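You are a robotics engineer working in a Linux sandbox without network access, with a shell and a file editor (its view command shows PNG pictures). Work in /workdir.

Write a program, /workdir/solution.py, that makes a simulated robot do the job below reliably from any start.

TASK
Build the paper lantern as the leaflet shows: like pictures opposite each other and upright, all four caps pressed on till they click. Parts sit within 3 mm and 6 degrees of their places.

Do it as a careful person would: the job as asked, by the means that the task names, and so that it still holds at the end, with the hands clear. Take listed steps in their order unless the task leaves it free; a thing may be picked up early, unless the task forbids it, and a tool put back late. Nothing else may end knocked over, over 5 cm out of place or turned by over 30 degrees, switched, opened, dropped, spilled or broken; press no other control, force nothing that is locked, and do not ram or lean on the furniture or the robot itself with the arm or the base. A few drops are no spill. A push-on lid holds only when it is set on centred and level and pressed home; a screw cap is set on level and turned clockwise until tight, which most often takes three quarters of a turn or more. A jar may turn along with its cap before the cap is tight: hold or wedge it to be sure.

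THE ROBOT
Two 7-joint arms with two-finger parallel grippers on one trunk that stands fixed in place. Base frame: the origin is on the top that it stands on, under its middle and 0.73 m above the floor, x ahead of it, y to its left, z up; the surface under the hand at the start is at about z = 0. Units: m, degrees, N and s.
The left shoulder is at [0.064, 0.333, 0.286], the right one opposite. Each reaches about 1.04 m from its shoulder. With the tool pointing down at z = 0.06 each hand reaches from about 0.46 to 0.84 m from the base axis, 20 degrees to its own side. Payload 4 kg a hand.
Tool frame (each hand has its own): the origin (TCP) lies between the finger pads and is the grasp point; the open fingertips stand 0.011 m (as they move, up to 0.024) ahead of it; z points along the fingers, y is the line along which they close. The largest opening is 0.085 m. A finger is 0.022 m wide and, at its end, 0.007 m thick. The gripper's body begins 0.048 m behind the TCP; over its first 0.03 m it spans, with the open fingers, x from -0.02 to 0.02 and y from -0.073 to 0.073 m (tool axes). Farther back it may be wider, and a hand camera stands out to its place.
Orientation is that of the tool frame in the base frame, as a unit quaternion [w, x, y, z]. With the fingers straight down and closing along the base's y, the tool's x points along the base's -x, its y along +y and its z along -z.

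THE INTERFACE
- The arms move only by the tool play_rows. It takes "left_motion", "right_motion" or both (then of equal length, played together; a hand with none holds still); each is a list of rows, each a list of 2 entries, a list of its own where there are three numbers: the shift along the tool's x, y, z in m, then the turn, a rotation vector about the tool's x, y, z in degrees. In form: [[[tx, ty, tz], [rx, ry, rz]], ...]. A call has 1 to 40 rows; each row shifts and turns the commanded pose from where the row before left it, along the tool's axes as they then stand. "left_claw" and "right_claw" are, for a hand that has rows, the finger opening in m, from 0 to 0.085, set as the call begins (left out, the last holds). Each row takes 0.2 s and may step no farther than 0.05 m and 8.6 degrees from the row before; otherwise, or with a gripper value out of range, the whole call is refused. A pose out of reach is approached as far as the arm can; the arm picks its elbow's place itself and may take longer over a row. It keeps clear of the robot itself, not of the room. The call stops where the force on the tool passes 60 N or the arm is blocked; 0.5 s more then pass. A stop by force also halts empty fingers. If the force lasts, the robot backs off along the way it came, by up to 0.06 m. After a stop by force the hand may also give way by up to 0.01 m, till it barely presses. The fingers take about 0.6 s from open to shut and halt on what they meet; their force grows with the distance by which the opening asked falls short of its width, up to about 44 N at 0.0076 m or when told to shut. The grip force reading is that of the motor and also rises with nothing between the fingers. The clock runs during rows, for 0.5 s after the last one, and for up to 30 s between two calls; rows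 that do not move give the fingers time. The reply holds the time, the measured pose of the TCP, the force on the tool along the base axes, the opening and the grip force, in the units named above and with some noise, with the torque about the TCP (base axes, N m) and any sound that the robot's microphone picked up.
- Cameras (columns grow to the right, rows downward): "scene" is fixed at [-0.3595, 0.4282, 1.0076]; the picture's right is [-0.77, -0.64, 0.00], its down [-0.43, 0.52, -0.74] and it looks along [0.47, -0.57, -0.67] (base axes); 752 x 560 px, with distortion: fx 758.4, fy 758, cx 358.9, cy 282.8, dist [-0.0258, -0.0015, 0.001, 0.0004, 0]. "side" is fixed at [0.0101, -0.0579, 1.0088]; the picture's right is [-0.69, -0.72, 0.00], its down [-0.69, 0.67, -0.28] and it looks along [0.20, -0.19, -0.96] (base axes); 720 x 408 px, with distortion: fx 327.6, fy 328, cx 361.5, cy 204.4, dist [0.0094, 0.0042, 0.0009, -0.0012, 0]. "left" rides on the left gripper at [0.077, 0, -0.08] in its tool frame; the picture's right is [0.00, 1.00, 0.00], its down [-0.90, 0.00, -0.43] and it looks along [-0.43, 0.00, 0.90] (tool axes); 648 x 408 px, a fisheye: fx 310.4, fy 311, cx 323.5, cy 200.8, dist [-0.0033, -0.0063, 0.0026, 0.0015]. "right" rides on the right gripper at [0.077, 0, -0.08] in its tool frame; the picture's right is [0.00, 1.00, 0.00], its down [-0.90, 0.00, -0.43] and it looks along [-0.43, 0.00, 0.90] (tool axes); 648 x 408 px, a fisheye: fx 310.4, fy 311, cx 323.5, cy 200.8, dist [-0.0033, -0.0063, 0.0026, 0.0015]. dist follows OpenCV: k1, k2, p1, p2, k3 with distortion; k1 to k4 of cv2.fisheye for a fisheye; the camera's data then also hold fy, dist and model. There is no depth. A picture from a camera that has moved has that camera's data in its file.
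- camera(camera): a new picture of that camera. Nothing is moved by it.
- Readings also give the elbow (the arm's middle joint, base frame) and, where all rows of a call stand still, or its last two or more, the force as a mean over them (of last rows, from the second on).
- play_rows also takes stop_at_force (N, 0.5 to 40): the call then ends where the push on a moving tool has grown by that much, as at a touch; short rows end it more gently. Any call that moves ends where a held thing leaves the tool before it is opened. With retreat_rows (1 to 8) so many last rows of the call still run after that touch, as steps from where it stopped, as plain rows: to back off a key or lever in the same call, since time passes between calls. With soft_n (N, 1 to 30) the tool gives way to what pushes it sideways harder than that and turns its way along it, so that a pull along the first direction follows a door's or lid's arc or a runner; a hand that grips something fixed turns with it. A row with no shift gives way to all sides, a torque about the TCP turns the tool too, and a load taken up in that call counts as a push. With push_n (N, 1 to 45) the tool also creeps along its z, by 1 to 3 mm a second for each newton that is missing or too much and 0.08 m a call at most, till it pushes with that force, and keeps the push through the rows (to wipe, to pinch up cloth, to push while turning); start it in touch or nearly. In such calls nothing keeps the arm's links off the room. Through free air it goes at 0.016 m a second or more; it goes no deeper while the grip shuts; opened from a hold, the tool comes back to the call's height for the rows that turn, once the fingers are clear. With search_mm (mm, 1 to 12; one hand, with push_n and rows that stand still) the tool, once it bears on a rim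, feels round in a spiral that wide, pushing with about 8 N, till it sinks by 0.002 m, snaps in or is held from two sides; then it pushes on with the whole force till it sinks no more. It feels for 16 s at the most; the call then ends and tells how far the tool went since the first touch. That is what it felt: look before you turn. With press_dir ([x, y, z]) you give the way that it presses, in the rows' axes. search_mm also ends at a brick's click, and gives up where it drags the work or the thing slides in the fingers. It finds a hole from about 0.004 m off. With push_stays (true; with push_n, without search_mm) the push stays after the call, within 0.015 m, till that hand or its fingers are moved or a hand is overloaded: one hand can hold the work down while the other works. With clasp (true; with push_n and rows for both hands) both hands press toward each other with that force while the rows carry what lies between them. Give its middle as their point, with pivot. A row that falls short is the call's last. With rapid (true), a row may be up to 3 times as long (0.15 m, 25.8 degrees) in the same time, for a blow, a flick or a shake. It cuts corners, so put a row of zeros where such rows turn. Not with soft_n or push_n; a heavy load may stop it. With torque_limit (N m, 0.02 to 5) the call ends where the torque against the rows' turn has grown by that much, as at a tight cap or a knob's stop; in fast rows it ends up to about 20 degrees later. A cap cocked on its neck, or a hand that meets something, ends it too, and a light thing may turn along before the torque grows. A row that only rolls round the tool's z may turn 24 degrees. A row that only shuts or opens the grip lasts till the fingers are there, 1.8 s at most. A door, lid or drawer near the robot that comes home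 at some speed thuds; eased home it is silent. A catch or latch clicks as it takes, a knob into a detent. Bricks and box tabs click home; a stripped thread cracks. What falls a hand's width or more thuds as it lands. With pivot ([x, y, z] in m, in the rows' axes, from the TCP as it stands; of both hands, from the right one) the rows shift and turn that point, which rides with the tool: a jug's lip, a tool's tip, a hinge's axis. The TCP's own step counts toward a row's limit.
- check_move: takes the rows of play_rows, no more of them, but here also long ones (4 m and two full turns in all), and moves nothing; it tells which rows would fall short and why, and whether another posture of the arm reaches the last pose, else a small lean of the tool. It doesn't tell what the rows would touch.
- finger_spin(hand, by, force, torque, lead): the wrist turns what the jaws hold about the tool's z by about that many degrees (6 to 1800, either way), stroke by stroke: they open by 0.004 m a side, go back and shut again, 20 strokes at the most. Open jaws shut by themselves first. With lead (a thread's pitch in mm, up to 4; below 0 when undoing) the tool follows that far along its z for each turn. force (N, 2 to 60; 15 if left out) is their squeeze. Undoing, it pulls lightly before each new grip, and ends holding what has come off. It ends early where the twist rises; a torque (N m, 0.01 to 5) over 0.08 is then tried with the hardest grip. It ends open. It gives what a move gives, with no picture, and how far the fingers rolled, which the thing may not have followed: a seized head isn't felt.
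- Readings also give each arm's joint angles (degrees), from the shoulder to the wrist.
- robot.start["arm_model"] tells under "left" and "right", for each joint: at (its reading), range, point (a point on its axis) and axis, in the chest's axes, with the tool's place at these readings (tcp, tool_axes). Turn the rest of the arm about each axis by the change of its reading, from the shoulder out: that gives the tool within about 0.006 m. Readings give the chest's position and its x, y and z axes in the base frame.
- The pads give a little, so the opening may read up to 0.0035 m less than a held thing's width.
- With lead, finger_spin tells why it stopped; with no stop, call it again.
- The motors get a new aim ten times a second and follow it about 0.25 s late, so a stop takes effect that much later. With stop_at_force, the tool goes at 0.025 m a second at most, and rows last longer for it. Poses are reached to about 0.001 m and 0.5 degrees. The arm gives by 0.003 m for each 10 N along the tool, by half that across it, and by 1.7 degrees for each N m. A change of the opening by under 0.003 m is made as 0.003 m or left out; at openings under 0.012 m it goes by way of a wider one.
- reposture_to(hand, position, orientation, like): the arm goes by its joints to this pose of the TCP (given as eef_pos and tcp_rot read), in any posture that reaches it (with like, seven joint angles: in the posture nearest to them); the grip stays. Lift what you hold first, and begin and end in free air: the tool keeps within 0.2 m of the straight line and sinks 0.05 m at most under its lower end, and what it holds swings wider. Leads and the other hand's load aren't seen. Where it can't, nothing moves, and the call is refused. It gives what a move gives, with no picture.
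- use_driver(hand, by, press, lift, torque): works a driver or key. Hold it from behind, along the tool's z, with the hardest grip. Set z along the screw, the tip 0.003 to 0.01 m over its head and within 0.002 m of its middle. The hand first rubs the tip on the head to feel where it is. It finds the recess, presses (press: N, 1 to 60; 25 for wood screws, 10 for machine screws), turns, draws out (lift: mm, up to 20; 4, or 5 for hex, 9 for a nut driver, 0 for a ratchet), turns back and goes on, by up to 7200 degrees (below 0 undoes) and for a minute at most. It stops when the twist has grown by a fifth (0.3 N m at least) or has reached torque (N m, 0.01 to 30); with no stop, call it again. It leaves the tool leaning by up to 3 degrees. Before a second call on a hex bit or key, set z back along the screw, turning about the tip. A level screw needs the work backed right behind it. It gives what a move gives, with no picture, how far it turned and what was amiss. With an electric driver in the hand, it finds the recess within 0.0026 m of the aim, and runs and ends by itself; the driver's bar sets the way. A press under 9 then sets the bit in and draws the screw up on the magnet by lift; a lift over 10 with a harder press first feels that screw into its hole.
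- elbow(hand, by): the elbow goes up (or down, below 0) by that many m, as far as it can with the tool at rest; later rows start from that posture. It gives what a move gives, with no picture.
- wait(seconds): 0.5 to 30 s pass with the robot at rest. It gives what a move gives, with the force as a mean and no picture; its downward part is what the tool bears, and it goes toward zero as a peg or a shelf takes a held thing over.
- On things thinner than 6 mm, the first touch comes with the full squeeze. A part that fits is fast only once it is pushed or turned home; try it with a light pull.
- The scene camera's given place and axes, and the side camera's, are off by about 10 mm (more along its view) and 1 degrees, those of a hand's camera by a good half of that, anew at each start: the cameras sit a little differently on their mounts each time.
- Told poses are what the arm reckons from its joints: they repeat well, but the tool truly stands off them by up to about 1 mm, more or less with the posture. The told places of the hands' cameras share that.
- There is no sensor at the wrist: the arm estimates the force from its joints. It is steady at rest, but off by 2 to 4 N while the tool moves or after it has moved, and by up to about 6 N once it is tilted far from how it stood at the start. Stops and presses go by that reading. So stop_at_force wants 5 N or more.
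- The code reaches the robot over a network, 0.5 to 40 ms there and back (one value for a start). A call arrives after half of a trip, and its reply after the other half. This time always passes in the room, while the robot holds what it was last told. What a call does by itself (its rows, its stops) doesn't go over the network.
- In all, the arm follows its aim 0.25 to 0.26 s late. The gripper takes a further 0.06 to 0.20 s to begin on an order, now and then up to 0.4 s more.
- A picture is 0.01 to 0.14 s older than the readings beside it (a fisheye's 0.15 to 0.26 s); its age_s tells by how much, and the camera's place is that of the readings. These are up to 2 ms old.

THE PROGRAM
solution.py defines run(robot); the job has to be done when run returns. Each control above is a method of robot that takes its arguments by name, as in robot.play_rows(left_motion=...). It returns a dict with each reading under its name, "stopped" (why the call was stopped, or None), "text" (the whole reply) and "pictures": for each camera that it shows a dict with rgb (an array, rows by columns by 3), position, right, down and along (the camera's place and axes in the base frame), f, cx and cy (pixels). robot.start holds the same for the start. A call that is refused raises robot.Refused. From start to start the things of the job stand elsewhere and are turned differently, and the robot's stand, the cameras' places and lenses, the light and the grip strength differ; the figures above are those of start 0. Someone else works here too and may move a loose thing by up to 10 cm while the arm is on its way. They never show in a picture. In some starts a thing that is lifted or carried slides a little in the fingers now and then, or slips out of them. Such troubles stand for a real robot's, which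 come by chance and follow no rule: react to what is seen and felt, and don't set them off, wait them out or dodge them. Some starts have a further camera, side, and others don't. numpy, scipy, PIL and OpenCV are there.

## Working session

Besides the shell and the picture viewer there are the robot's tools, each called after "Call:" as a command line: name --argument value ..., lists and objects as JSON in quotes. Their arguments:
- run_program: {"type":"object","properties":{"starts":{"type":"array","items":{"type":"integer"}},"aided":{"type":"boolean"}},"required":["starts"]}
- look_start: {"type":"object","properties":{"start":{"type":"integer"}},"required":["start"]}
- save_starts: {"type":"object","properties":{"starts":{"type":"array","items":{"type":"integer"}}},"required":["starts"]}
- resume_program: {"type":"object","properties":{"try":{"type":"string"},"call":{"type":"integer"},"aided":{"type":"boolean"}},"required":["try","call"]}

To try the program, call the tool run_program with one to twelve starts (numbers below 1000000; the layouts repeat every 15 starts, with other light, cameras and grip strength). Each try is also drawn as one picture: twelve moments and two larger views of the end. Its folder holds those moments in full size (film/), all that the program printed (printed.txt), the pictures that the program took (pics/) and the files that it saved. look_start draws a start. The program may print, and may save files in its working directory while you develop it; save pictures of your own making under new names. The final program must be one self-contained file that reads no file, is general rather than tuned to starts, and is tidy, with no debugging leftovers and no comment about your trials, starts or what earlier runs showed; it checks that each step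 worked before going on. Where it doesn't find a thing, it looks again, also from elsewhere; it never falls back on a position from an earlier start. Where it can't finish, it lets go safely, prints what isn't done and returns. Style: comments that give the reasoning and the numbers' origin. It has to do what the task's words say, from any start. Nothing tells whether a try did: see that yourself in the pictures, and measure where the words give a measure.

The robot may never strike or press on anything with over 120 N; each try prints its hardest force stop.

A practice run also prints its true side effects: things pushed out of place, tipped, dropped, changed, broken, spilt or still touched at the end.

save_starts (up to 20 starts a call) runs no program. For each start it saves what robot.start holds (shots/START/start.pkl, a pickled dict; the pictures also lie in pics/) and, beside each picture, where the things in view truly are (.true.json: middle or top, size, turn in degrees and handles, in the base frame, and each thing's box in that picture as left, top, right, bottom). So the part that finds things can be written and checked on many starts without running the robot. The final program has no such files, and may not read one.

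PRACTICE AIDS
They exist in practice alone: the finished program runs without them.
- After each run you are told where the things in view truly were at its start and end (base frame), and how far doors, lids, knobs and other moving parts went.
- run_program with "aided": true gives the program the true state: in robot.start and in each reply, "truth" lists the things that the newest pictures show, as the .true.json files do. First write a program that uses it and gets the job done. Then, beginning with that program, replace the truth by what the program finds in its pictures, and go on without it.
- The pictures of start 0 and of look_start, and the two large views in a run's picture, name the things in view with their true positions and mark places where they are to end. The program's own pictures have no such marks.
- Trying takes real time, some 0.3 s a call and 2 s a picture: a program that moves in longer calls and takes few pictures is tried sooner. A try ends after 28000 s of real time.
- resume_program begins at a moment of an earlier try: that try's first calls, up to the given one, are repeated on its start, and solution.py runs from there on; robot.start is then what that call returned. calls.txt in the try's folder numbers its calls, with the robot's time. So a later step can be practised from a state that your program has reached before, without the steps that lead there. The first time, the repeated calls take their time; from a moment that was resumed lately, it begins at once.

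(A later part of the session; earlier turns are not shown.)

Call:
run_program --starts '[2032,2033,2034,2035,2036,2037]' --aided true

```text
start 2032: the program ran to its end; ended at 1013 s after 745 calls; force stops 0; side effects: none; picture: runs/080_start2032/film.png
truly, at the start (base frame, m): lantern base middle [0.194, 0.023, 0.013], turned -86.0 degrees; battery candle middle [0.1, 0.238, 0.036], turned 103.0 degrees; grooved post middle [0.273, -0.106, 0.095], turned -104.0 degrees; grooved post middle [0.262, -0.154, 0.095], turned -14.0 degrees; grooved post middle [0.25, -0.203, 0.095], turned -104.0 degrees; grooved post middle [0.238, -0.251, 0.095], turned 166.0 degrees; toadstool panel middle [0.211, 0.319, 0.071], turned -98.0 degrees; fir panel middle [0.256, 0.313, 0.071], turned -98.0 degrees; toadstool panel middle [0.345, 0.3, 0.071], turned -98.0 degrees; fir panel middle [0.3, 0.306, 0.071], turned -98.0 degrees; crown frame middle [0.062, -0.174, 0.006], turned -9.0 degrees; post cap middle [0.313, -0.04, 0.011], turned -19.0 degrees; post cap middle [0.302, 0.195, 0.011], turned -24.0 degrees; post cap middle [0.251, 0.175, 0.011], turned -55.0 degrees; post cap middle [0.356, -0.234, 0.011], turned 75.0 degrees; paper lantern leaflet middle [0.501, -0.015, 0.133], turned -89.0 degrees
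truly, at the end (base frame, m): lantern base middle [0.194, 0.023, 0.013], turned -86.0 degrees; battery candle middle [0.195, 0.022, 0.052], turned 108.0 degrees; grooved post middle [0.132, 0.077, 0.097], turned -86.0 degrees; grooved post middle [0.248, 0.085, 0.097], turned -176.0 degrees; grooved post middle [0.14, -0.038, 0.097], turned 5.0 degrees; grooved post middle [0.256, -0.031, 0.097], turned 94.0 degrees; toadstool panel middle [0.19, 0.08, 0.091], turned -176.0 degrees; fir panel middle [0.135, 0.019, 0.091], turned -86.0 degrees; toadstool panel middle [0.199, -0.035, 0.091], turned -176.0 degrees; fir panel middle [0.252, 0.028, 0.091], turned -86.0 degrees; crown frame middle [0.062, -0.174, 0.006], turned -9.0 degrees; post cap middle [0.313, -0.04, 0.011], turned -19.0 degrees; post cap middle [0.302, 0.195, 0.011], turned -24.0 degrees; post cap middle [0.251, 0.175, 0.011], turned -55.0 degrees; post cap middle [0.356, -0.234, 0.011], turned 75.0 degrees

start 2033: the program ran to its end; ended at 1237 s after 987 calls; force stops 0; side effects: none; picture: runs/080_start2033/film.png
truly, at the start (base frame, m): lantern base middle [0.155, -0.179, 0.013], turned 5.0 degrees; battery candle middle [0.012, -0.128, 0.036], turned 60.0 degrees; grooved post middle [0.322, -0.449, 0.095], turned -93.0 degrees; grooved post middle [0.319, -0.499, 0.095], turned -3.0 degrees; grooved post middle [0.316, -0.548, 0.095], turned -93.0 degrees; grooved post middle [0.313, -0.598, 0.095], turned 177.0 degrees; toadstool panel middle [0.177, 0.03, 0.071], turned -105.0 degrees; fir panel middle [0.22, 0.018, 0.071], turned -105.0 degrees; toadstool panel middle [0.307, -0.005, 0.071], turned -105.0 degrees; fir panel middle [0.264, 0.006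, 0.071], turned -105.0 degrees; crown frame middle [0.166, -0.621, 0.006], turned -92.0 degrees; post cap middle [0.097, 0.043, 0.011], turned 124.0 degrees; post cap middle [0.156, -0.393, 0.011], turned 160.0 degrees; post cap middle [0.221, -0.34, 0.011], turned -11.0 degrees; post cap middle [-0.015, -0.251, 0.011], turned 71.0 degrees; paper lantern leaflet middle [0.492, -0.348, 0.133], turned -97.0 degrees
truly, at the end (base frame, m): lantern base middle [0.155, -0.179, 0.013], turned 5.0 degrees; battery candle middle [0.155, -0.18, 0.052], turned 63.0 degrees; grooved post middle [0.217, -0.232, 0.097], turned 96.0 degrees; grooved post middle [0.102, -0.242, 0.097], turned 3.0 degrees; grooved post middle [0.092, -0.126, 0.097], turned -84.0 degrees; grooved post middle [0.207, -0.117, 0.097], turned -174.0 degrees; toadstool panel middle [0.149, -0.122, 0.091], turned -176.0 degrees; fir panel middle [0.097, -0.184, 0.091], turned -85.0 degrees; toadstool panel middle [0.16, -0.238, 0.091], turned -175.0 degrees; fir panel middle [0.212, -0.175, 0.091], turned -85.0 degrees; crown frame middle [0.166, -0.621, 0.006], turned -92.0 degrees; post cap middle [0.097, 0.043, 0.011], turned 124.0 degrees; post cap middle [0.156, -0.393, 0.011], turned 160.0 degrees; post cap middle [0.221, -0.34, 0.011], turned -11.0 degrees; post cap middle [-0.015, -0.251, 0.011], turned 71.0 degrees

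start 2034: the program ran to its end; ended at 1219 s after 952 calls; force stops 0; side effects: none; picture: runs/080_start2034/film.png
truly, at the start (base frame, m): lantern base middle [0.512, -0.057, 0.013], turned -75.0 degrees; battery candle middle [0.661, -0.127, 0.036], turned -7.0 degrees; grooved post middle [0.309, 0.137, 0.095], turned 73.0 degrees; grooved post middle [0.324, 0.185, 0.095], turned 163.0 degrees; grooved post middle [0.338, 0.233, 0.095], turned 73.0 degrees; grooved post middle [0.353, 0.281, 0.095], turned -17.0 degrees; toadstool panel middle [0.438, -0.26, 0.071], turned 93.0 degrees; fir panel middle [0.393, -0.263, 0.071], turned 93.0 degrees; toadstool panel middle [0.304, -0.268, 0.071], turned 93.0 degrees; fir panel middle [0.348, -0.266, 0.071], turned 93.0 degrees; crown frame middle [0.487, 0.253, 0.006], turned 8.0 degrees; post cap middle [0.615, 0.299, 0.011], turned 11.0 degrees; post cap middle [0.547, 0.127, 0.011], turned 114.0 degrees; post cap middle [0.6, 0.102, 0.011], turned -14.0 degrees; post cap middle [0.493, 0.08, 0.011], turned 6.0 degrees; post rack middle [0.331, 0.209, 0.012], turned 73.0 degrees
truly, at the end (base frame, m): lantern base middle [0.512, -0.057, 0.013], turned -75.0 degrees; battery candle middle [0.512, -0.057, 0.052], turned 8.0 degrees; grooved post middle [0.583, -0.098, 0.097], turned 105.0 degrees; grooved post middle [0.471, -0.128, 0.097], turned 14.0 degrees; grooved post middle [0.553, 0.014, 0.097], turned -165.0 degrees; grooved post middle [0.441, -0.016, 0.097], turned -75.0 degrees; toadstool panel middle [0.526, -0.113, 0.091], turned -165.0 degrees; fir panel middle [0.456, -0.071, 0.091], turned 105.0 degrees; toadstool panel middle [0.497, -0.001, 0.091],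 turned 16.0 degrees; fir panel middle [0.568, -0.042, 0.091], turned 105.0 degrees; crown frame middle [0.487, 0.253, 0.006], turned 8.0 degrees; post cap middle [0.615, 0.299, 0.011], turned 11.0 degrees; post cap middle [0.547, 0.127, 0.011], turned 114.0 degrees; post cap middle [0.6, 0.102, 0.011], turned -14.0 degrees; post cap middle [0.493, 0.08, 0.011], turned 6.0 degrees

start 2035: the program ran to its end; ended at 895 s after 685 calls; force stops 0; side effects: none; picture: runs/080_start2035/film.png
truly, at the start (base frame, m): lantern base middle [0.221, -0.105, 0.013], turned -5.0 degrees; battery candle middle [0.09, -0.098, 0.036], turned 118.0 degrees; grooved post middle [0.354, -0.318, 0.095], turned -97.0 degrees; grooved post middle [0.348, -0.368, 0.095], turned -7.0 degrees; grooved post middle [0.343, -0.418, 0.095], turned -97.0 degrees; grooved post middle [0.337, -0.467, 0.095], turned 173.0 degrees; toadstool panel middle [0.156, 0.078, 0.071], turned -72.0 degrees; fir panel middle [0.199, 0.093, 0.071], turned -72.0 degrees; toadstool panel middle [0.284, 0.121, 0.071], turned -72.0 degrees; fir panel middle [0.242, 0.107, 0.071], turned -72.0 degrees; crown frame middle [0.189, -0.524, 0.006], turned 26.0 degrees; post cap middle [0.069, -0.155, 0.011], turned 77.0 degrees; post cap middle [-0.004, -0.251, 0.011], turned -174.0 degrees; post cap middle [-0.017, -0.349, 0.011], turned 29.0 degrees; post cap middle [0.258, -0.308, 0.011], turned 138.0 degrees; paper lantern leaflet middle [0.516, -0.106, 0.133], turned -96.0 degrees
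truly, at the end (base frame, m): lantern base middle [0.221, -0.105, 0.013], turned -5.0 degrees; battery candle middle [0.221, -0.105, 0.052], turned 145.0 degrees; grooved post middle [0.158, -0.158, 0.097], turned -5.0 degrees; grooved post middle [0.274, -0.168, 0.097], turned 85.0 degrees; grooved post middle [0.283, -0.052, 0.097], turned 175.0 degrees; grooved post middle [0.168, -0.043, 0.097], turned -95.0 degrees; toadstool panel middle [0.278, -0.11, 0.091], turned -94.0 degrees; fir panel middle [0.225, -0.048, 0.091], turned -5.0 degrees; toadstool panel middle [0.163, -0.1, 0.091], turned -95.0 degrees; fir panel middle [0.217, -0.163, 0.091], turned 175.0 degrees; crown frame middle [0.189, -0.524, 0.006], turned 26.0 degrees; post cap middle [0.069, -0.155, 0.011], turned 77.0 degrees; post cap middle [-0.004, -0.251, 0.011], turned -174.0 degrees; post cap middle [-0.017, -0.349, 0.011], turned 29.0 degrees; post cap middle [0.258, -0.308, 0.011], turned 138.0 degrees

start 2036: the program ran to its end; ended at 1021 s after 810 calls; force stops 0; side effects: none; picture: runs/080_start2036/film.png
truly, at the start (base frame, m): lantern base middle [0.393, -0.286, 0.013], turned -143.0 degrees; battery candle middle [0.594, -0.252, 0.036], turned 111.0 degrees; grooved post middle [0.272, -0.157, 0.095], turned 137.0 degrees; grooved post middle [0.235, -0.123, 0.095], turned -133.0 degrees; grooved post middle [0.199, -0.089, 0.095], turned 137.0 degrees; grooved post middle [0.163, -0.055, 0.095], turned 47.0 degrees; toadstool panel middle [0.566, -0.392, 0.071], turned 138.0 degrees; fir panel middle [0.536, -0.425, 0.071], turned 138.0 degrees; toadstool panel middle [0.476, -0.491, 0.071], turned 138.0 degrees; fir panel middle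 [0.506, -0.458, 0.071], turned 138.0 degrees; crown frame middle [0.284, 0.045, 0.006], turned -154.0 degrees; post cap middle [0.323, -0.404, 0.011], turned 21.0 degrees; post cap middle [0.643, -0.182, 0.011], turned -65.0 degrees; post cap middle [0.428, -0.059, 0.011], turned -98.0 degrees; post cap middle [0.535, -0.127, 0.011], turned 129.0 degrees; paper lantern leaflet middle [0.266, -0.551, 0.133], turned 140.0 degrees
truly, at the end (base frame, m): lantern base middle [0.393, -0.286, 0.013], turned -143.0 degrees; battery candle middle [0.394, -0.286, 0.052], turned 118.0 degrees; grooved post middle [0.382, -0.368, 0.097], turned 37.0 degrees; grooved post middle [0.312, -0.274, 0.097], turned -54.0 degrees; grooved post middle [0.474, -0.297, 0.097], turned 127.0 degrees; grooved post middle [0.404, -0.205, 0.097], turned -143.0 degrees; toadstool panel middle [0.358, -0.24, 0.091], turned -143.0 degrees; fir panel middle [0.347, -0.322, 0.091], turned 127.0 degrees; toadstool panel middle [0.427, -0.333, 0.091], turned 38.0 degrees; fir panel middle [0.438, -0.252, 0.091], turned 127.0 degrees; crown frame middle [0.284, 0.045, 0.006], turned -154.0 degrees; post cap middle [0.323, -0.404, 0.011], turned 21.0 degrees; post cap middle [0.643, -0.182, 0.011], turned -65.0 degrees; post cap middle [0.428, -0.059, 0.011], turned -98.0 degrees; post cap middle [0.535, -0.127, 0.011], turned 129.0 degrees; paper lantern leaflet middle [0.266, -0.551, 0.133], turned 140.0 degrees

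start 2037: the program ran to its end; ended at 885 s after 675 calls; force stops 0; side effects: none; picture: runs/080_start2037/film.png
truly, at the start (base frame, m): lantern base middle [0.365, -0.311, 0.013], turned -145.0 degrees; battery candle middle [0.244, -0.467, 0.036], turned 170.0 degrees; grooved post middle [0.51, -0.366, 0.095], turned -39.0 degrees; grooved post middle [0.549, -0.397, 0.095], turned 51.0 degrees; grooved post middle [0.588, -0.429, 0.095], turned -39.0 degrees; grooved post middle [0.626, -0.461, 0.095], turned -129.0 degrees; toadstool panel middle [0.073, -0.155, 0.071], turned -45.0 degrees; fir panel middle [0.104, -0.123, 0.071], turned -45.0 degrees; toadstool panel middle [0.168, -0.059, 0.071], turned -45.0 degrees; fir panel middle [0.136, -0.091, 0.071], turned -45.0 degrees; crown frame middle [0.497, -0.624, 0.006], turned 58.0 degrees; post cap middle [0.014, -0.235, 0.011], turned -78.0 degrees; post cap middle [0.236, -0.24, 0.011], turned 60.0 degrees; post cap middle [0.189, -0.408, 0.011], turned 144.0 degrees; post cap middle [0.276, -0.557, 0.011], turned 78.0 degrees; paper lantern leaflet middle [0.61, -0.157, 0.133], turned -32.0 degrees
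truly, at the end (base frame, m): lantern base middle [0.365, -0.311, 0.013], turned -145.0 degrees; battery candle middle [0.366, -0.311, 0.052], turned -159.0 degrees; grooved post middle [0.284, -0.296, 0.097], turned -55.0 degrees; grooved post middle [0.351, -0.392, 0.097], turned 35.0 degrees; grooved post middle [0.446, -0.325, 0.097], turned 125.0 degrees; grooved post middle [0.379, -0.23, 0.097], turned -145.0 degrees; toadstool panel middle [0.332, -0.263, 0.091], turned 34.0 degrees; fir panel middle [0.412, -0.278, 0.091], turned 125.0 degrees; toadstool panel middle [0.398, -0.359, 0.091], turned -145.0 degrees; fir panel middle [0.318, -0.343, 0.091], turned -55.0 degrees; crown frame middle [0.497, -0.624, 0.006], turned 58.0 degrees; post cap middle [0.014, -0.235, 0.011], turned -78.0 degrees; post cap middle [0.236, -0.24, 0.011], turned 60.0 degrees; post cap middle [0.189, -0.408, 0.011], turned 144.0 degrees; post cap middle [0.276, -0.557, 0.011], turned 78.0 degrees
```

```bash
cd /workdir && rm -rf dev/src_v3 && cp -r src dev/src_v3; for r in runs/080_start203*; do echo "== $r"; sed -n '/^MOVE.*panel/,$p' $r/printed.txt | grep "NOTE\|face view\|Going\|Cannot\|MOVE\|REFUSED" | cut -c1-130; done
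```

```text
== runs/080_start2032
MOVE [392] t=493 right panel [0.213 0.32  0.006] to base cost 3 lean 0/0 cpu 2.5
NOTE model turned by 12.3, raised by 11.2
    [420] face view None
    [430] face view 0.89 at 0.29
MOVE [457] t=579 left panel [0.347 0.3   0.006] to base cost 3 lean 0/0 cpu 0.1
    [493] face view 0.89 at 0.28
MOVE [523] t=664 left panel [0.301 0.308 0.006] to base cost 15 lean 0/0 cpu 30.0
NOTE model turned by 15.5, raised by 7.6
    [551] face view 0.64 at 0.29
    [568] face view 0.84 at 0.28
MOVE [598] t=798 right panel [0.256 0.315 0.006] to base cost 23 lean 0/0 cpu 2.0
NOTE slid by 24
Going on after this: the panel slipped out of the right hand
MOVE [667] t=899 left panel [0.258 0.316 0.006] to base cost 24 lean 3/0 cpu 2.3
    [705] face view 0.48 at 0.36
Cannot finish: PANELS DONE
== runs/080_start2033
MOVE [361] t=467 left panel [0.178 0.031 0.006] to base cost 3 lean 0/0 cpu 0.6
NOTE slid by 24
    [395] face view 0.87 at 0.30
    [408] face view 0.88 at 0.30
    [434] face view 0.87 at 0.30
    [461] face view 0.87 at 0.30
    [491] face view 0.87 at 0.30
    [518] face view 0.87 at 0.30
    [547] face view 0.88 at 0.30
    [576] face view 0.88 at 0.31
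    [606] face view 0.87 at 0.30
Going on after this: the panel does not go into the panel rack
MOVE [648] t=822 left panel [0.149 0.666 0.302] to base cost 8 lean 0/0 cpu 1.4
    [664] face view 0.81 at 0.30
MOVE [698] t=895 left panel [ 0.309 -0.006  0.006] to base cost 3 lean 1/0 cpu 0.1
NOTE model turned by -5.9, raised by 2.4
    [725] face view 0.87 at 0.30
    [730] face view None
MOVE [762] t=965 left panel [0.222 0.017 0.006] to base cost 35 lean 15/15 cpu 0.6
NOTE model turned by -8.0, raised by 10.4
    [789] face view 0.88 at 0.30
    [794] face view None
MOVE [825] t=1040 left panel [0.265 0.005 0.006] to base cost 4 lean 2/0 cpu 0.2
NOTE slid by 24
    [856] face view 0.88 at 0.30
    [869] face view 0.87 at 0.30
Going on after this: the panel had slid in the fingers and was put back
MOVE [916] t=1148 left panel [0.267 0.006 0.006] to base cost 4 lean 2/0 cpu 0.1
    [952] face view 0.49 at 0.30
Cannot finish: PANELS DONE
== runs/080_start2034
MOVE [350] t=432 right panel [ 0.436 -0.261  0.006] to base cost 4 lean 0/0 cpu 0.6
NOTE slid by 24
    [384] face view 0.81 at 0.29
    [401] face view 0.81 at 0.29
Going on after this: the panel had slid in the fingers and was put back
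MOVE [445] t=562 right panel [ 0.437 -0.259  0.006] to base cost 7 lean 3/0 cpu 0.6
    [477] face view 0.87 at 0.29
MOVE [507] t=633 left panel [ 0.301 -0.267  0.006] to base cost 5 lean 0/0 cpu 1.2
    [544] face view 0.87 at 0.30
MOVE [577] t=728 right panel [ 0.393 -0.262  0.006] to base cost 1 lean 0/0 cpu 2.9
NOTE model turned by -15.7, raised by 7.3
    [618] face view 0.88 at 0.28
MOVE [651] t=834 right panel [ 0.347 -0.265  0.006] to base cost 1 lean 0/0 cpu 1.4
NOTE slid by 24
    [683] face view 0.63 at 0.29
    [697] face view 0.58 at 0.29
    [726] face view 0.57 at 0.29
    [755] face view 0.59 at 0.29
    [780] face view 0.58 at 0.29
    [810] face view 0.59 at 0.29
    [840] face view 0.58 at 0.29
Going on after this: the panel had slid in the fingers and was put back
MOVE [883] t=1130 right panel [ 0.344 -0.264  0.006] to base cost 2 lean 1/0 cpu 0.5
    [915] face view 0.71 at 0.29
Cannot finish: PANELS DONE
== runs/080_start2035
MOVE [398] t=508 left panel [0.287 0.122 0.006] to base cost 2 lean 0/0 cpu 0.6
NOTE model turned by 5.3, raised by 0.3
    [429] face view 0.59 at 0.30
    [442] face view 0.85 at 0.30
MOVE [477] t=613 right panel [0.158 0.079 0.006] to base cost 1 lean 0/0 cpu 0.4
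NOTE model turned by 10.7, raised by 11.6
    [520] face view 0.69 at 0.29
MOVE [551] t=720 left panel [0.243 0.107 0.006] to base cost 4 lean 0/0 cpu 2.8
NOTE model turned by -5.2, raised by 2.0
    [584] face view 0.89 at 0.30
MOVE [615] t=799 right panel [0.201 0.093 0.006] to base cost 4 lean 0/0 cpu 0.2
    [648] face view 0.88 at 0.29
Cannot finish: PANELS DONE
== runs/080_start2036
MOVE [359] t=440 right panel [ 0.565 -0.393  0.006] to base cost 3 lean 0/0 cpu 0.2
NOTE slid by 24
    [397] face view 0.73 at 0.29
    [412] face view 0.73 at 0.29
Going on after this: the panel had slid in the fingers and was put back
MOVE [452] t=560 right panel [ 0.566 -0.393  0.006] to base cost 5 lean 2/0 cpu 0.3
    [485] face view 0.88 at 0.29
MOVE [515] t=639 right panel [ 0.474 -0.492  0.006] to base cost 15 lean 0/0 cpu 6.4
NOTE model turned by -10.1, raised by 2.2
    [547] face view 0.74 at 0.29
    [562] face view 0.88 at 0.29
MOVE [592] t=748 right panel [ 0.536 -0.425  0.006] to base cost 2 lean 0/0 cpu 0.3
NOTE slid by 24
    [625] face view 0.72 at 0.29
    [640] face view 0.72 at 0.29
Going on after this: the panel had slid in the fingers and was put back
MOVE [677] t=855 right panel [ 0.536 -0.426  0.006] to base cost 4 lean 3/0 cpu 0.5
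    [711] face view 0.85 at 0.29
MOVE [744] t=940 right panel [ 0.505 -0.459  0.006] to base cost 2 lean 0/0 cpu 0.2
    [778] face view 0.85 at 0.29
Cannot finish: PANELS DONE
== runs/080_start2037
MOVE [385] t=462 left panel [ 0.074 -0.154  0.006] to base cost 43 lean 15/15 cpu 0.4
NOTE slid by 24
    [413] face view None
    [418] face view None
MOVE [447] t=554 right panel [ 0.168 -0.058  0.006] to base cost 4 lean 0/0 cpu 0.5
NOTE model turned by -10.4, raised by 7.8
    [480] face view 0.86 at 0.29
    [495] face view 0.87 at 0.29
MOVE [525] t=664 right panel [ 0.104 -0.124  0.006] to base cost 25 lean 0/0 cpu 11.2
NOTE model turned by -13.3, raised by 6.8
    [555] face view 0.86 at 0.29
    [570] face view 0.84 at 0.29
MOVE [598] t=783 right panel [ 0.137 -0.092  0.006] to base cost 13 lean 0/0 cpu 0.6
NOTE model turned by 13.4, raised by 6.5
    [626] face view 0.86 at 0.29
    [639] face view 0.84 at 0.29
Cannot finish: PANELS DONE
```

```bash
cd /workdir && sed -n '/^MOVE \[361\]/,/^MOVE \[698\]/p' runs/080_start2033/printed.txt | cut -c1-230 | head -70; sed -n '/^MOVE \[651\]/,/^MOVE \[883\]/p' runs/080_start2034/printed.txt | cut -c1-230 | head -50
```

```text
MOVE [361] t=467 left panel [0.178 0.031 0.006] to base cost 3 lean 0/0 cpu 0.6
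    [370] fetch panel rack(5) 0.79 by [ 0.2 -1.3  0. ] 0.1 err [-0.4 -0.6  0. ] -0.5 t0 
    [370] fetch panel(1) 0.86 by [ 0.   0.1 -0. ] 0.0 err [ 1.4 -0.6 -0. ] -0.4 t2 toadstool
NOTE slid by 24
    [387] fit_held panel(1) 0.74 by [-0.5 -0.2 -0. ] 0.4 err [ 0.  -0.6 25.3] -0.3 t1 toadstool
    [395] face view 0.87 at 0.30
    [395] fit_face panel(1) 0.70 by [  0.1   0.2 -24. ] 0.9 err [ 0.1 -0.4  0.3] -0.3 t1 toadstool
    [395] fit_face panel(1) 0.69 by [ 0.1  0.2 -0.3] 1.1 err [ 0.2 -0.2 -0. ] -0.3 t1 toadstool
    [395] fit_face panel(1) 0.97 by [ -0.3   0.4 -24.4] 0.2 err [-0.2 -0.2 -0.1] -0.3 t1 toadstool
    [400] fit_held panel(1) 0.98 by [-0.1  0.3 -0.1] 0.2 err [-0.2  0.8  0.2] -0.2 t0 toadstool
    [408] face view 0.88 at 0.30
    [408] fit_face panel(1) 0.73 by [-0.1 -0.4  0. ] 0.2 err [-0.3 -0.6  0.2] -0.2 t0 toadstool
    [408] fit_face panel(1) 0.73 by [ 0. -0. -0.] 0.0 err [-0.3 -0.6  0.2] -0.2 t0 toadstool
    [408] look_at_held panel rack(4) 0.72 by [ 1.  -0.9  0. ] 0.1 err [-0.4 -0.5  0. ] -0.4 t0 
    [426] fit_held panel(1) 0.99 by [-0.  -0.1  0. ] 0.1 err [-0.7  0.2 -0.1] -0.1 t0 toadstool
    [434] face view 0.87 at 0.30
    [434] fit_face panel(1) 0.72 by [0.1 0.2 1.8] 0.0 err [-0.7  0.4  0.7] -0.1 t0 toadstool
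    [434] fit_face panel(1) 0.72 by [ 0. -0.  0.] 0.0 err [-0.6  0.4  0.7] -0.1 t0 toadstool
    [434] look_at_held panel rack(4) 0.73 by [ 0.1 -0.1  0. ] 0.0 err [-0.3 -0.6  0. ] -0.5 t0 
    [453] fit_held panel(1) 0.98 by [ 0.3  0.4 -0. ] 0.3 err [-0.7  0.5  0.1] -0.2 t0 toadstool
    [461] face view 0.87 at 0.30
    [461] fit_face panel(1) 0.72 by [-0.  -0.3  0.5] 0.5 err [-0.7  0.2  0.6] -0.2 t0 toadstool
    [461] fit_face panel(1) 0.72 by [ 0. -0.  0.] 0.0 err [-0.7  0.2  0.6] -0.2 t0 toadstool
    [461] look_at_held panel rack(4) 0.73 by [-0.   0.1  0. ] 0.1 err [-0.3 -0.5  0. ] -0.4 t0 
    [483] fit_held panel(1) 0.98 by [ 0.2  0.2 -0. ] 0.2 err [-0.4  0.5 -0.2] -0.4 t0 toadstool
    [491] face view 0.87 at 0.30
    [491] fit_face panel(1) 0.72 by [0.2 0.7 0.9] 0.1 err [-0.2  1.2  0.7] -0.4 t0 toadstool
    [491] fit_face panel(1) 0.72 by [0. 0. 0.] 0.0 err [-0.2  1.2  0.7] -0.4 t0 toadstool
    [491] look_at_held panel rack(4) 0.80 by [0.1 0.6 0. ] 0.2 err [-0.2  0.2  0. ] -0.6 t0 
    [510] fit_held panel(1) 0.98 by [-0.  -0.2 -0. ] 0.2 err [-0.8  0.   0.3] -0.4 t0 toadstool
    [518] face view 0.87 at 0.30
    [518] fit_face panel(1) 0.75 by [ 0.  -0.2  0.3] 0.1 err [-0.8 -0.1  0.6] -0.4 t0 toadstool
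    [518] fit_face panel(1) 0.74 by [ 0. -0.  0.] 0.0 err [-0.8 -0.1  0.6] -0.4 t0 toadstool
    [518] look_at_held panel rack(4) 0.77 by [-0.1  0.7  0. ] 0.2 err [-0.3  0.8  0. ] -0.4 t0 
    [539] fit_held panel(1) 0.98 by [0.1 0.3 0. ] 0.2 err [-0.3  0.1  0.6] -0.3 t0 toadstool
    [547] face view 0.88 at 0.30
    [547] fit_face panel(1) 0.75 by [0.1 0.2 0.4] 0.1 err [-0.2  1.3 -0. ] -0.3 t0 toadstool
    [547] fit_face panel(1) 0.75 by [0. 0. 0.] 0.0 err [-0.2  1.3  0. ] -0.3 t0 toadstool
    [547] look_at_held panel rack(4) 0.71 by [ 0.3 -1.   0. ] 0.1 err [ 0.1 -0.2  0. ] -0.5 t0 
    [568] fit_held panel(1) 0.98 by [-0.1 -0.3 -0. ] 0.2 err [-0.8  0.9  0.3] -0.3 t0 toadstool
    [576] face view 0.88 at 0.31
    [576] fit_face panel(1) 0.74 by [-0.  -0.2  0.2] 0.1 err [-0.8  0.6  0.5] -0.3 t0 toadstool
    [576] fit_face panel(1) 0.74 by [ 0. -0.  0.] 0.1 err [-0.7  0.6  0.5] -0.3 t0 toadstool
    [576] look_at_held panel rack(4) 0.81 by [-0.3  0.4 -0. ] 0.0 err [-0.2  0.2  0. ] -0.4 t0 
    [598] fit_held panel(1) 0.99 by [ 0.1 -0.1  0. ] 0.1 err [-0.6  1.   0.1] 0.4 t0 toadstool
    [606] face view 0.87 at 0.30
    [606] fit_face panel(1) 0.73 by [-0.  -0.2  0.3] 0.0 err [-0.6  0.8  0.4] 0.4 t0 toadstool
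    [606] fit_face panel(1) 0.73 by [ 0. -0.  0.] 0.0 err [-0.6  0.8  0.4] 0.4 t0 toadstool
    [606] look_at_held panel rack(4) 0.72 by [ 0.2 -0.2  0. ] 0.2 err [0. 0. 0.] -0.6 t0 
Going on after this: the panel does not go into the panel rack
  [636] t=809.6 elbow  ['right hand out of reach, approached as far as the arm can: row 1'] [0.1029, 0.0701, 0.2506] F [1.5, 0.3, -0.4] 0.0851 0.1
    [648] review panel rack(4) 0.80 by [0.1 0.9 0. ] 0.3 err [0.1 0.9 0. ] -0.4 t0 
    [648] review base(6) 0.77 by [-0.3 -0.3  0. ] 0.1 err [-1.3  0.3  0.1] -0.3 t0 
    [648] review cap(1) 0.85 by [-0.3 -0.4  0. ] 0.0 err [-1.3  1.2 -0. ] 0.1 t0 
    [648] review panel(1) 0.79 by [-0.2 -0.  -0. ] 0.4 err [ 1.  -0.2 -0. ] -0.1 t2 toadstool
    [648] review panel(1) 0.94 by [-1.8 -0.1  0.3] 1.9 err [-0.1 -0.3  0.3] -0.3 t2 fir
    [648] review panel(1) 0.73 by [-0.2  0.1  0. ] 0.1 err [ 1.1 -0.2  0. ] -0.1 t2 fir
    [648] review post(1) 0.85 by [ 0.1 -0.   0. ] 0.1 err [-1.1 -0.2 -0.5] -0.3 t0 
    [648] review post(1) 0.69 by [-0.1  0.  -0. ] 0.0 err [-1.   0.3 -0.5] -0.3 t0 
    [648] review candle(1) 0.65 by [ 0.2 -0.1 -0. ] 0.1 err [-1.   1.2 -0. ] -0.3 t0 
MOVE [648] t=822 left panel [0.149 0.666 0.302] to base cost 8 lean 0/0 cpu 1.4
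    [658] fit_held panel(1) 0.96 by [ 0.2  0.  -0. ] 0.2 err [-0.1  0.6 -0.1] 0.7 t0 toadstool
    [664] face view 0.81 at 0.30
    [664] fit_face panel(1) 0.87 by [-1.4 -0.2  0.1] 0.4 err [-1.4  0.4 -0. ] 0.7 t0 toadstool
    [664] fit_face panel(1) 0.87 by [-0.  -0.1  0. ] 0.0 err [-1.5  0.4  0. ] 0.7 t0 toadstool
    [664] look_at_held base(6) 0.89 by [0.1 0.8 0. ] 0.1 err [-1.2  1.1  0.1] -0.4 t0 
  [691] t=886.0 elbow  ['left hand out of reach, approached as far as the arm can: row 1'] [0.1474, -0.1188, 0.2464] F [1.1, 1.8, 0.5] 0.0189 0.0
    [698] check_part base(7) 0.86 by [-0.2 -0.6 -0. ] 0.1 err [-1.4  0.4  0.1] -0.3 t0 
    [698] check_part panel(1) 0.90 by [ 0.  -0.5 -0. ] 0.4 err [-0.1 -0.3 -0. ] 0.4 t0 toadstool
MOVE [698] t=895 left panel [ 0.309 -0.006  0.006] to base cost 3 lean 1/0 cpu 0.1
MOVE [651] t=834 right panel [ 0.347 -0.265  0.006] to base cost 1 lean 0/0 cpu 1.4
    [657] fetch panel rack(2) 0.69 by [-0.1  0.6  0. ] 0.0 err [3.9 1.2 0. ] -0.2 t0 
    [657] fetch panel(1) 0.99 by [-0.  -0.1 -0. ] 0.0 err [-0.7  0.9 -0. ] -0.3 t0 fir
NOTE slid by 24
    [675] fit_held panel(1) 0.60 by [-0.1 -0.1 -0. ] 0.1 err [-0.2  0.6 23.8] -0.0 t0 fir
    [683] face view 0.63 at 0.29
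    [683] fit_face panel(1) 0.93 by [  0.3  -1.1 -23.3] 0.3 err [ 0.1 -0.5  0.5] -0.0 t0 fir
    [683] fit_face panel(1) 0.92 by [0.2 0.2 0.1] 0.2 err [ 0.3 -0.3  0.5] -0.0 t0 fir
    [683] fit_face panel(1) 0.97 by [ -0.1  -0.8 -23.2] 0.3 err [-0.4 -0.2  0.6] -0.0 t0 fir
    [688] fit_held panel(1) 0.98 by [0.2 0.3 0. ] 0.2 err [-0.8  0.   1.1] -0.3 t0 fir
    [697] face view 0.58 at 0.29
    [697] fit_face panel(1) 0.86 by [ 0.2 -0.6 -0.2] 0.1 err [ 0.4 -0.6  0.9] -0.3 t0 fir
    [697] fit_face panel(1) 0.85 by [0.1 0.1 0. ] 0.1 err [ 0.5 -0.4  1. ] -0.3 t0 fir
    [697] look_at_held panel rack(1) 0.86 by [-3.5 -0.5  0. ] 0.1 err [ 0.4 -0.3  0. ] -0.3 t0 
    [718] fit_held panel(1) 0.93 by [-0.6 -0.1  0. ] 0.2 err [-0.2  0.4 -0.1] -0.3 t1 fir
    [726] face view 0.57 at 0.29
    [726] fit_face panel(1) 0.86 by [ 0.1 -0.8  0.2] 0.1 err [-0.1 -0.4  0.1] -0.3 t1 fir
    [726] fit_face panel(1) 0.86 by [0.1 0.  0. ] 0.0 err [-0.  -0.4  0.1] -0.3 t1 fir
    [726] look_at_held panel rack(1) 0.88 by [-0.6  0.   0. ] 0.1 err [-0.2  0.7  0. ] -0.2 t0 
    [747] fit_held panel(1) 0.95 by [-0.1 -0.1  0. ] 0.2 err [-0.2  0.3  0.2] -0.2 t0 fir
    [755] face view 0.59 at 0.29
    [755] fit_face panel(1) 0.90 by [ 0.1 -1.   0.3] 0.1 err [-0.  -0.8  0.5] -0.2 t0 fir
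    [755] fit_face panel(1) 0.90 by [ 0.1  0.  -0. ] 0.0 err [ 0.  -0.7  0.5] -0.2 t0 fir
    [755] look_at_held panel rack(1) 0.88 by [ 0.2 -0.2  0. ] 0.1 err [0.  0.6 0. ] -0.3 t0 
    [772] fit_held panel(1) 0.98 by [ 0.1 -0.  -0. ] 0.1 err [-0.8 -0.1  0.4] 0.4 t0 fir
    [780] face view 0.58 at 0.29
    [780] fit_face panel(1) 0.90 by [ 0.1 -0.7  0.8] 0.1 err [-0.7 -0.8  1.2] 0.4 t0 fir
    [780] fit_face panel(1) 0.90 by [0.1 0.  0. ] 0.0 err [-0.6 -0.8  1.2] 0.4 t0 fir
    [780] look_at_held panel rack(1) 0.87 by [-0. -0.  0.] 0.0 err [-0.   0.5  0. ] -0.3 t0 
    [802] fit_held panel(1) 0.98 by [ 0.2  0.2 -0. ] 0.1 err [-0.2  0.1  0.5] -0.3 t0 fir
    [810] face view 0.59 at 0.29
    [810] fit_face panel(1) 0.90 by [ 0.2 -0.8  0.5] 0.1 err [-0.1 -0.7  1. ] -0.3 t0 fir
    [810] fit_face panel(1) 0.89 by [0.1 0.1 0. ] 0.0 err [ 0.  -0.6  1. ] -0.3 t0 fir
    [810] look_at_held panel rack(1) 0.87 by [ 0.1 -0.1  0. ] 0.1 err [0.  0.4 0. ] -0.3 t0 
    [832] fit_held panel(1) 0.98 by [-0.5  0.1  0. ] 0.2 err [-0.9  0.1 -0.2] 0.5 t1 fir
    [840] face view 0.58 at 0.29
    [840] fit_face panel(1) 0.89 by [ 0.2 -1.4  0.2] 0.3 err [-0.7 -1.3  0. ] 0.5 t0 fir
    [840] fit_face panel(1) 0.89 by [0.1 0.1 0. ] 0.0 err [-0.6 -1.2  0.1] 0.5 t0 fir
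    [840] look_at_held panel rack(1) 0.86 by [-0.2  0.3  0. ] 0.2 err [-0.2  0.8  0. ] -0.4 t0 
  [862] t=1100.9 play_rows stopped in row 4 (right hand): the force on the tool changed [] [0.3447, -0.2635, 0.1543] F [1.8, 2.6, 1.3] 0.0052 40.3
Going on after this: the panel had slid in the fingers and was put back
  [881] t=1129.2 elbow  ['right hand out of reach, approached as far as the arm can: row 1'] [0.3863, -0.3423, 0.2519] F [2.5, 2.1, 0.4] 0.0852 0.1
    [883] review panel rack(2) 0.59 by [0.9 0.1 0. ] 0.3 err [0.7 0.9 0. ] -0.1 t0 
    [883] review panel(1) 0.87 by [ 2.1  0.4 -0. ] 1.3 err [-1.8 -0.  -0. ] 0.6 t0 fir
MOVE [883] t=1130 right panel [ 0.344 -0.264  0.006] to base cost 2 lean 1/0 cpu 0.5
```

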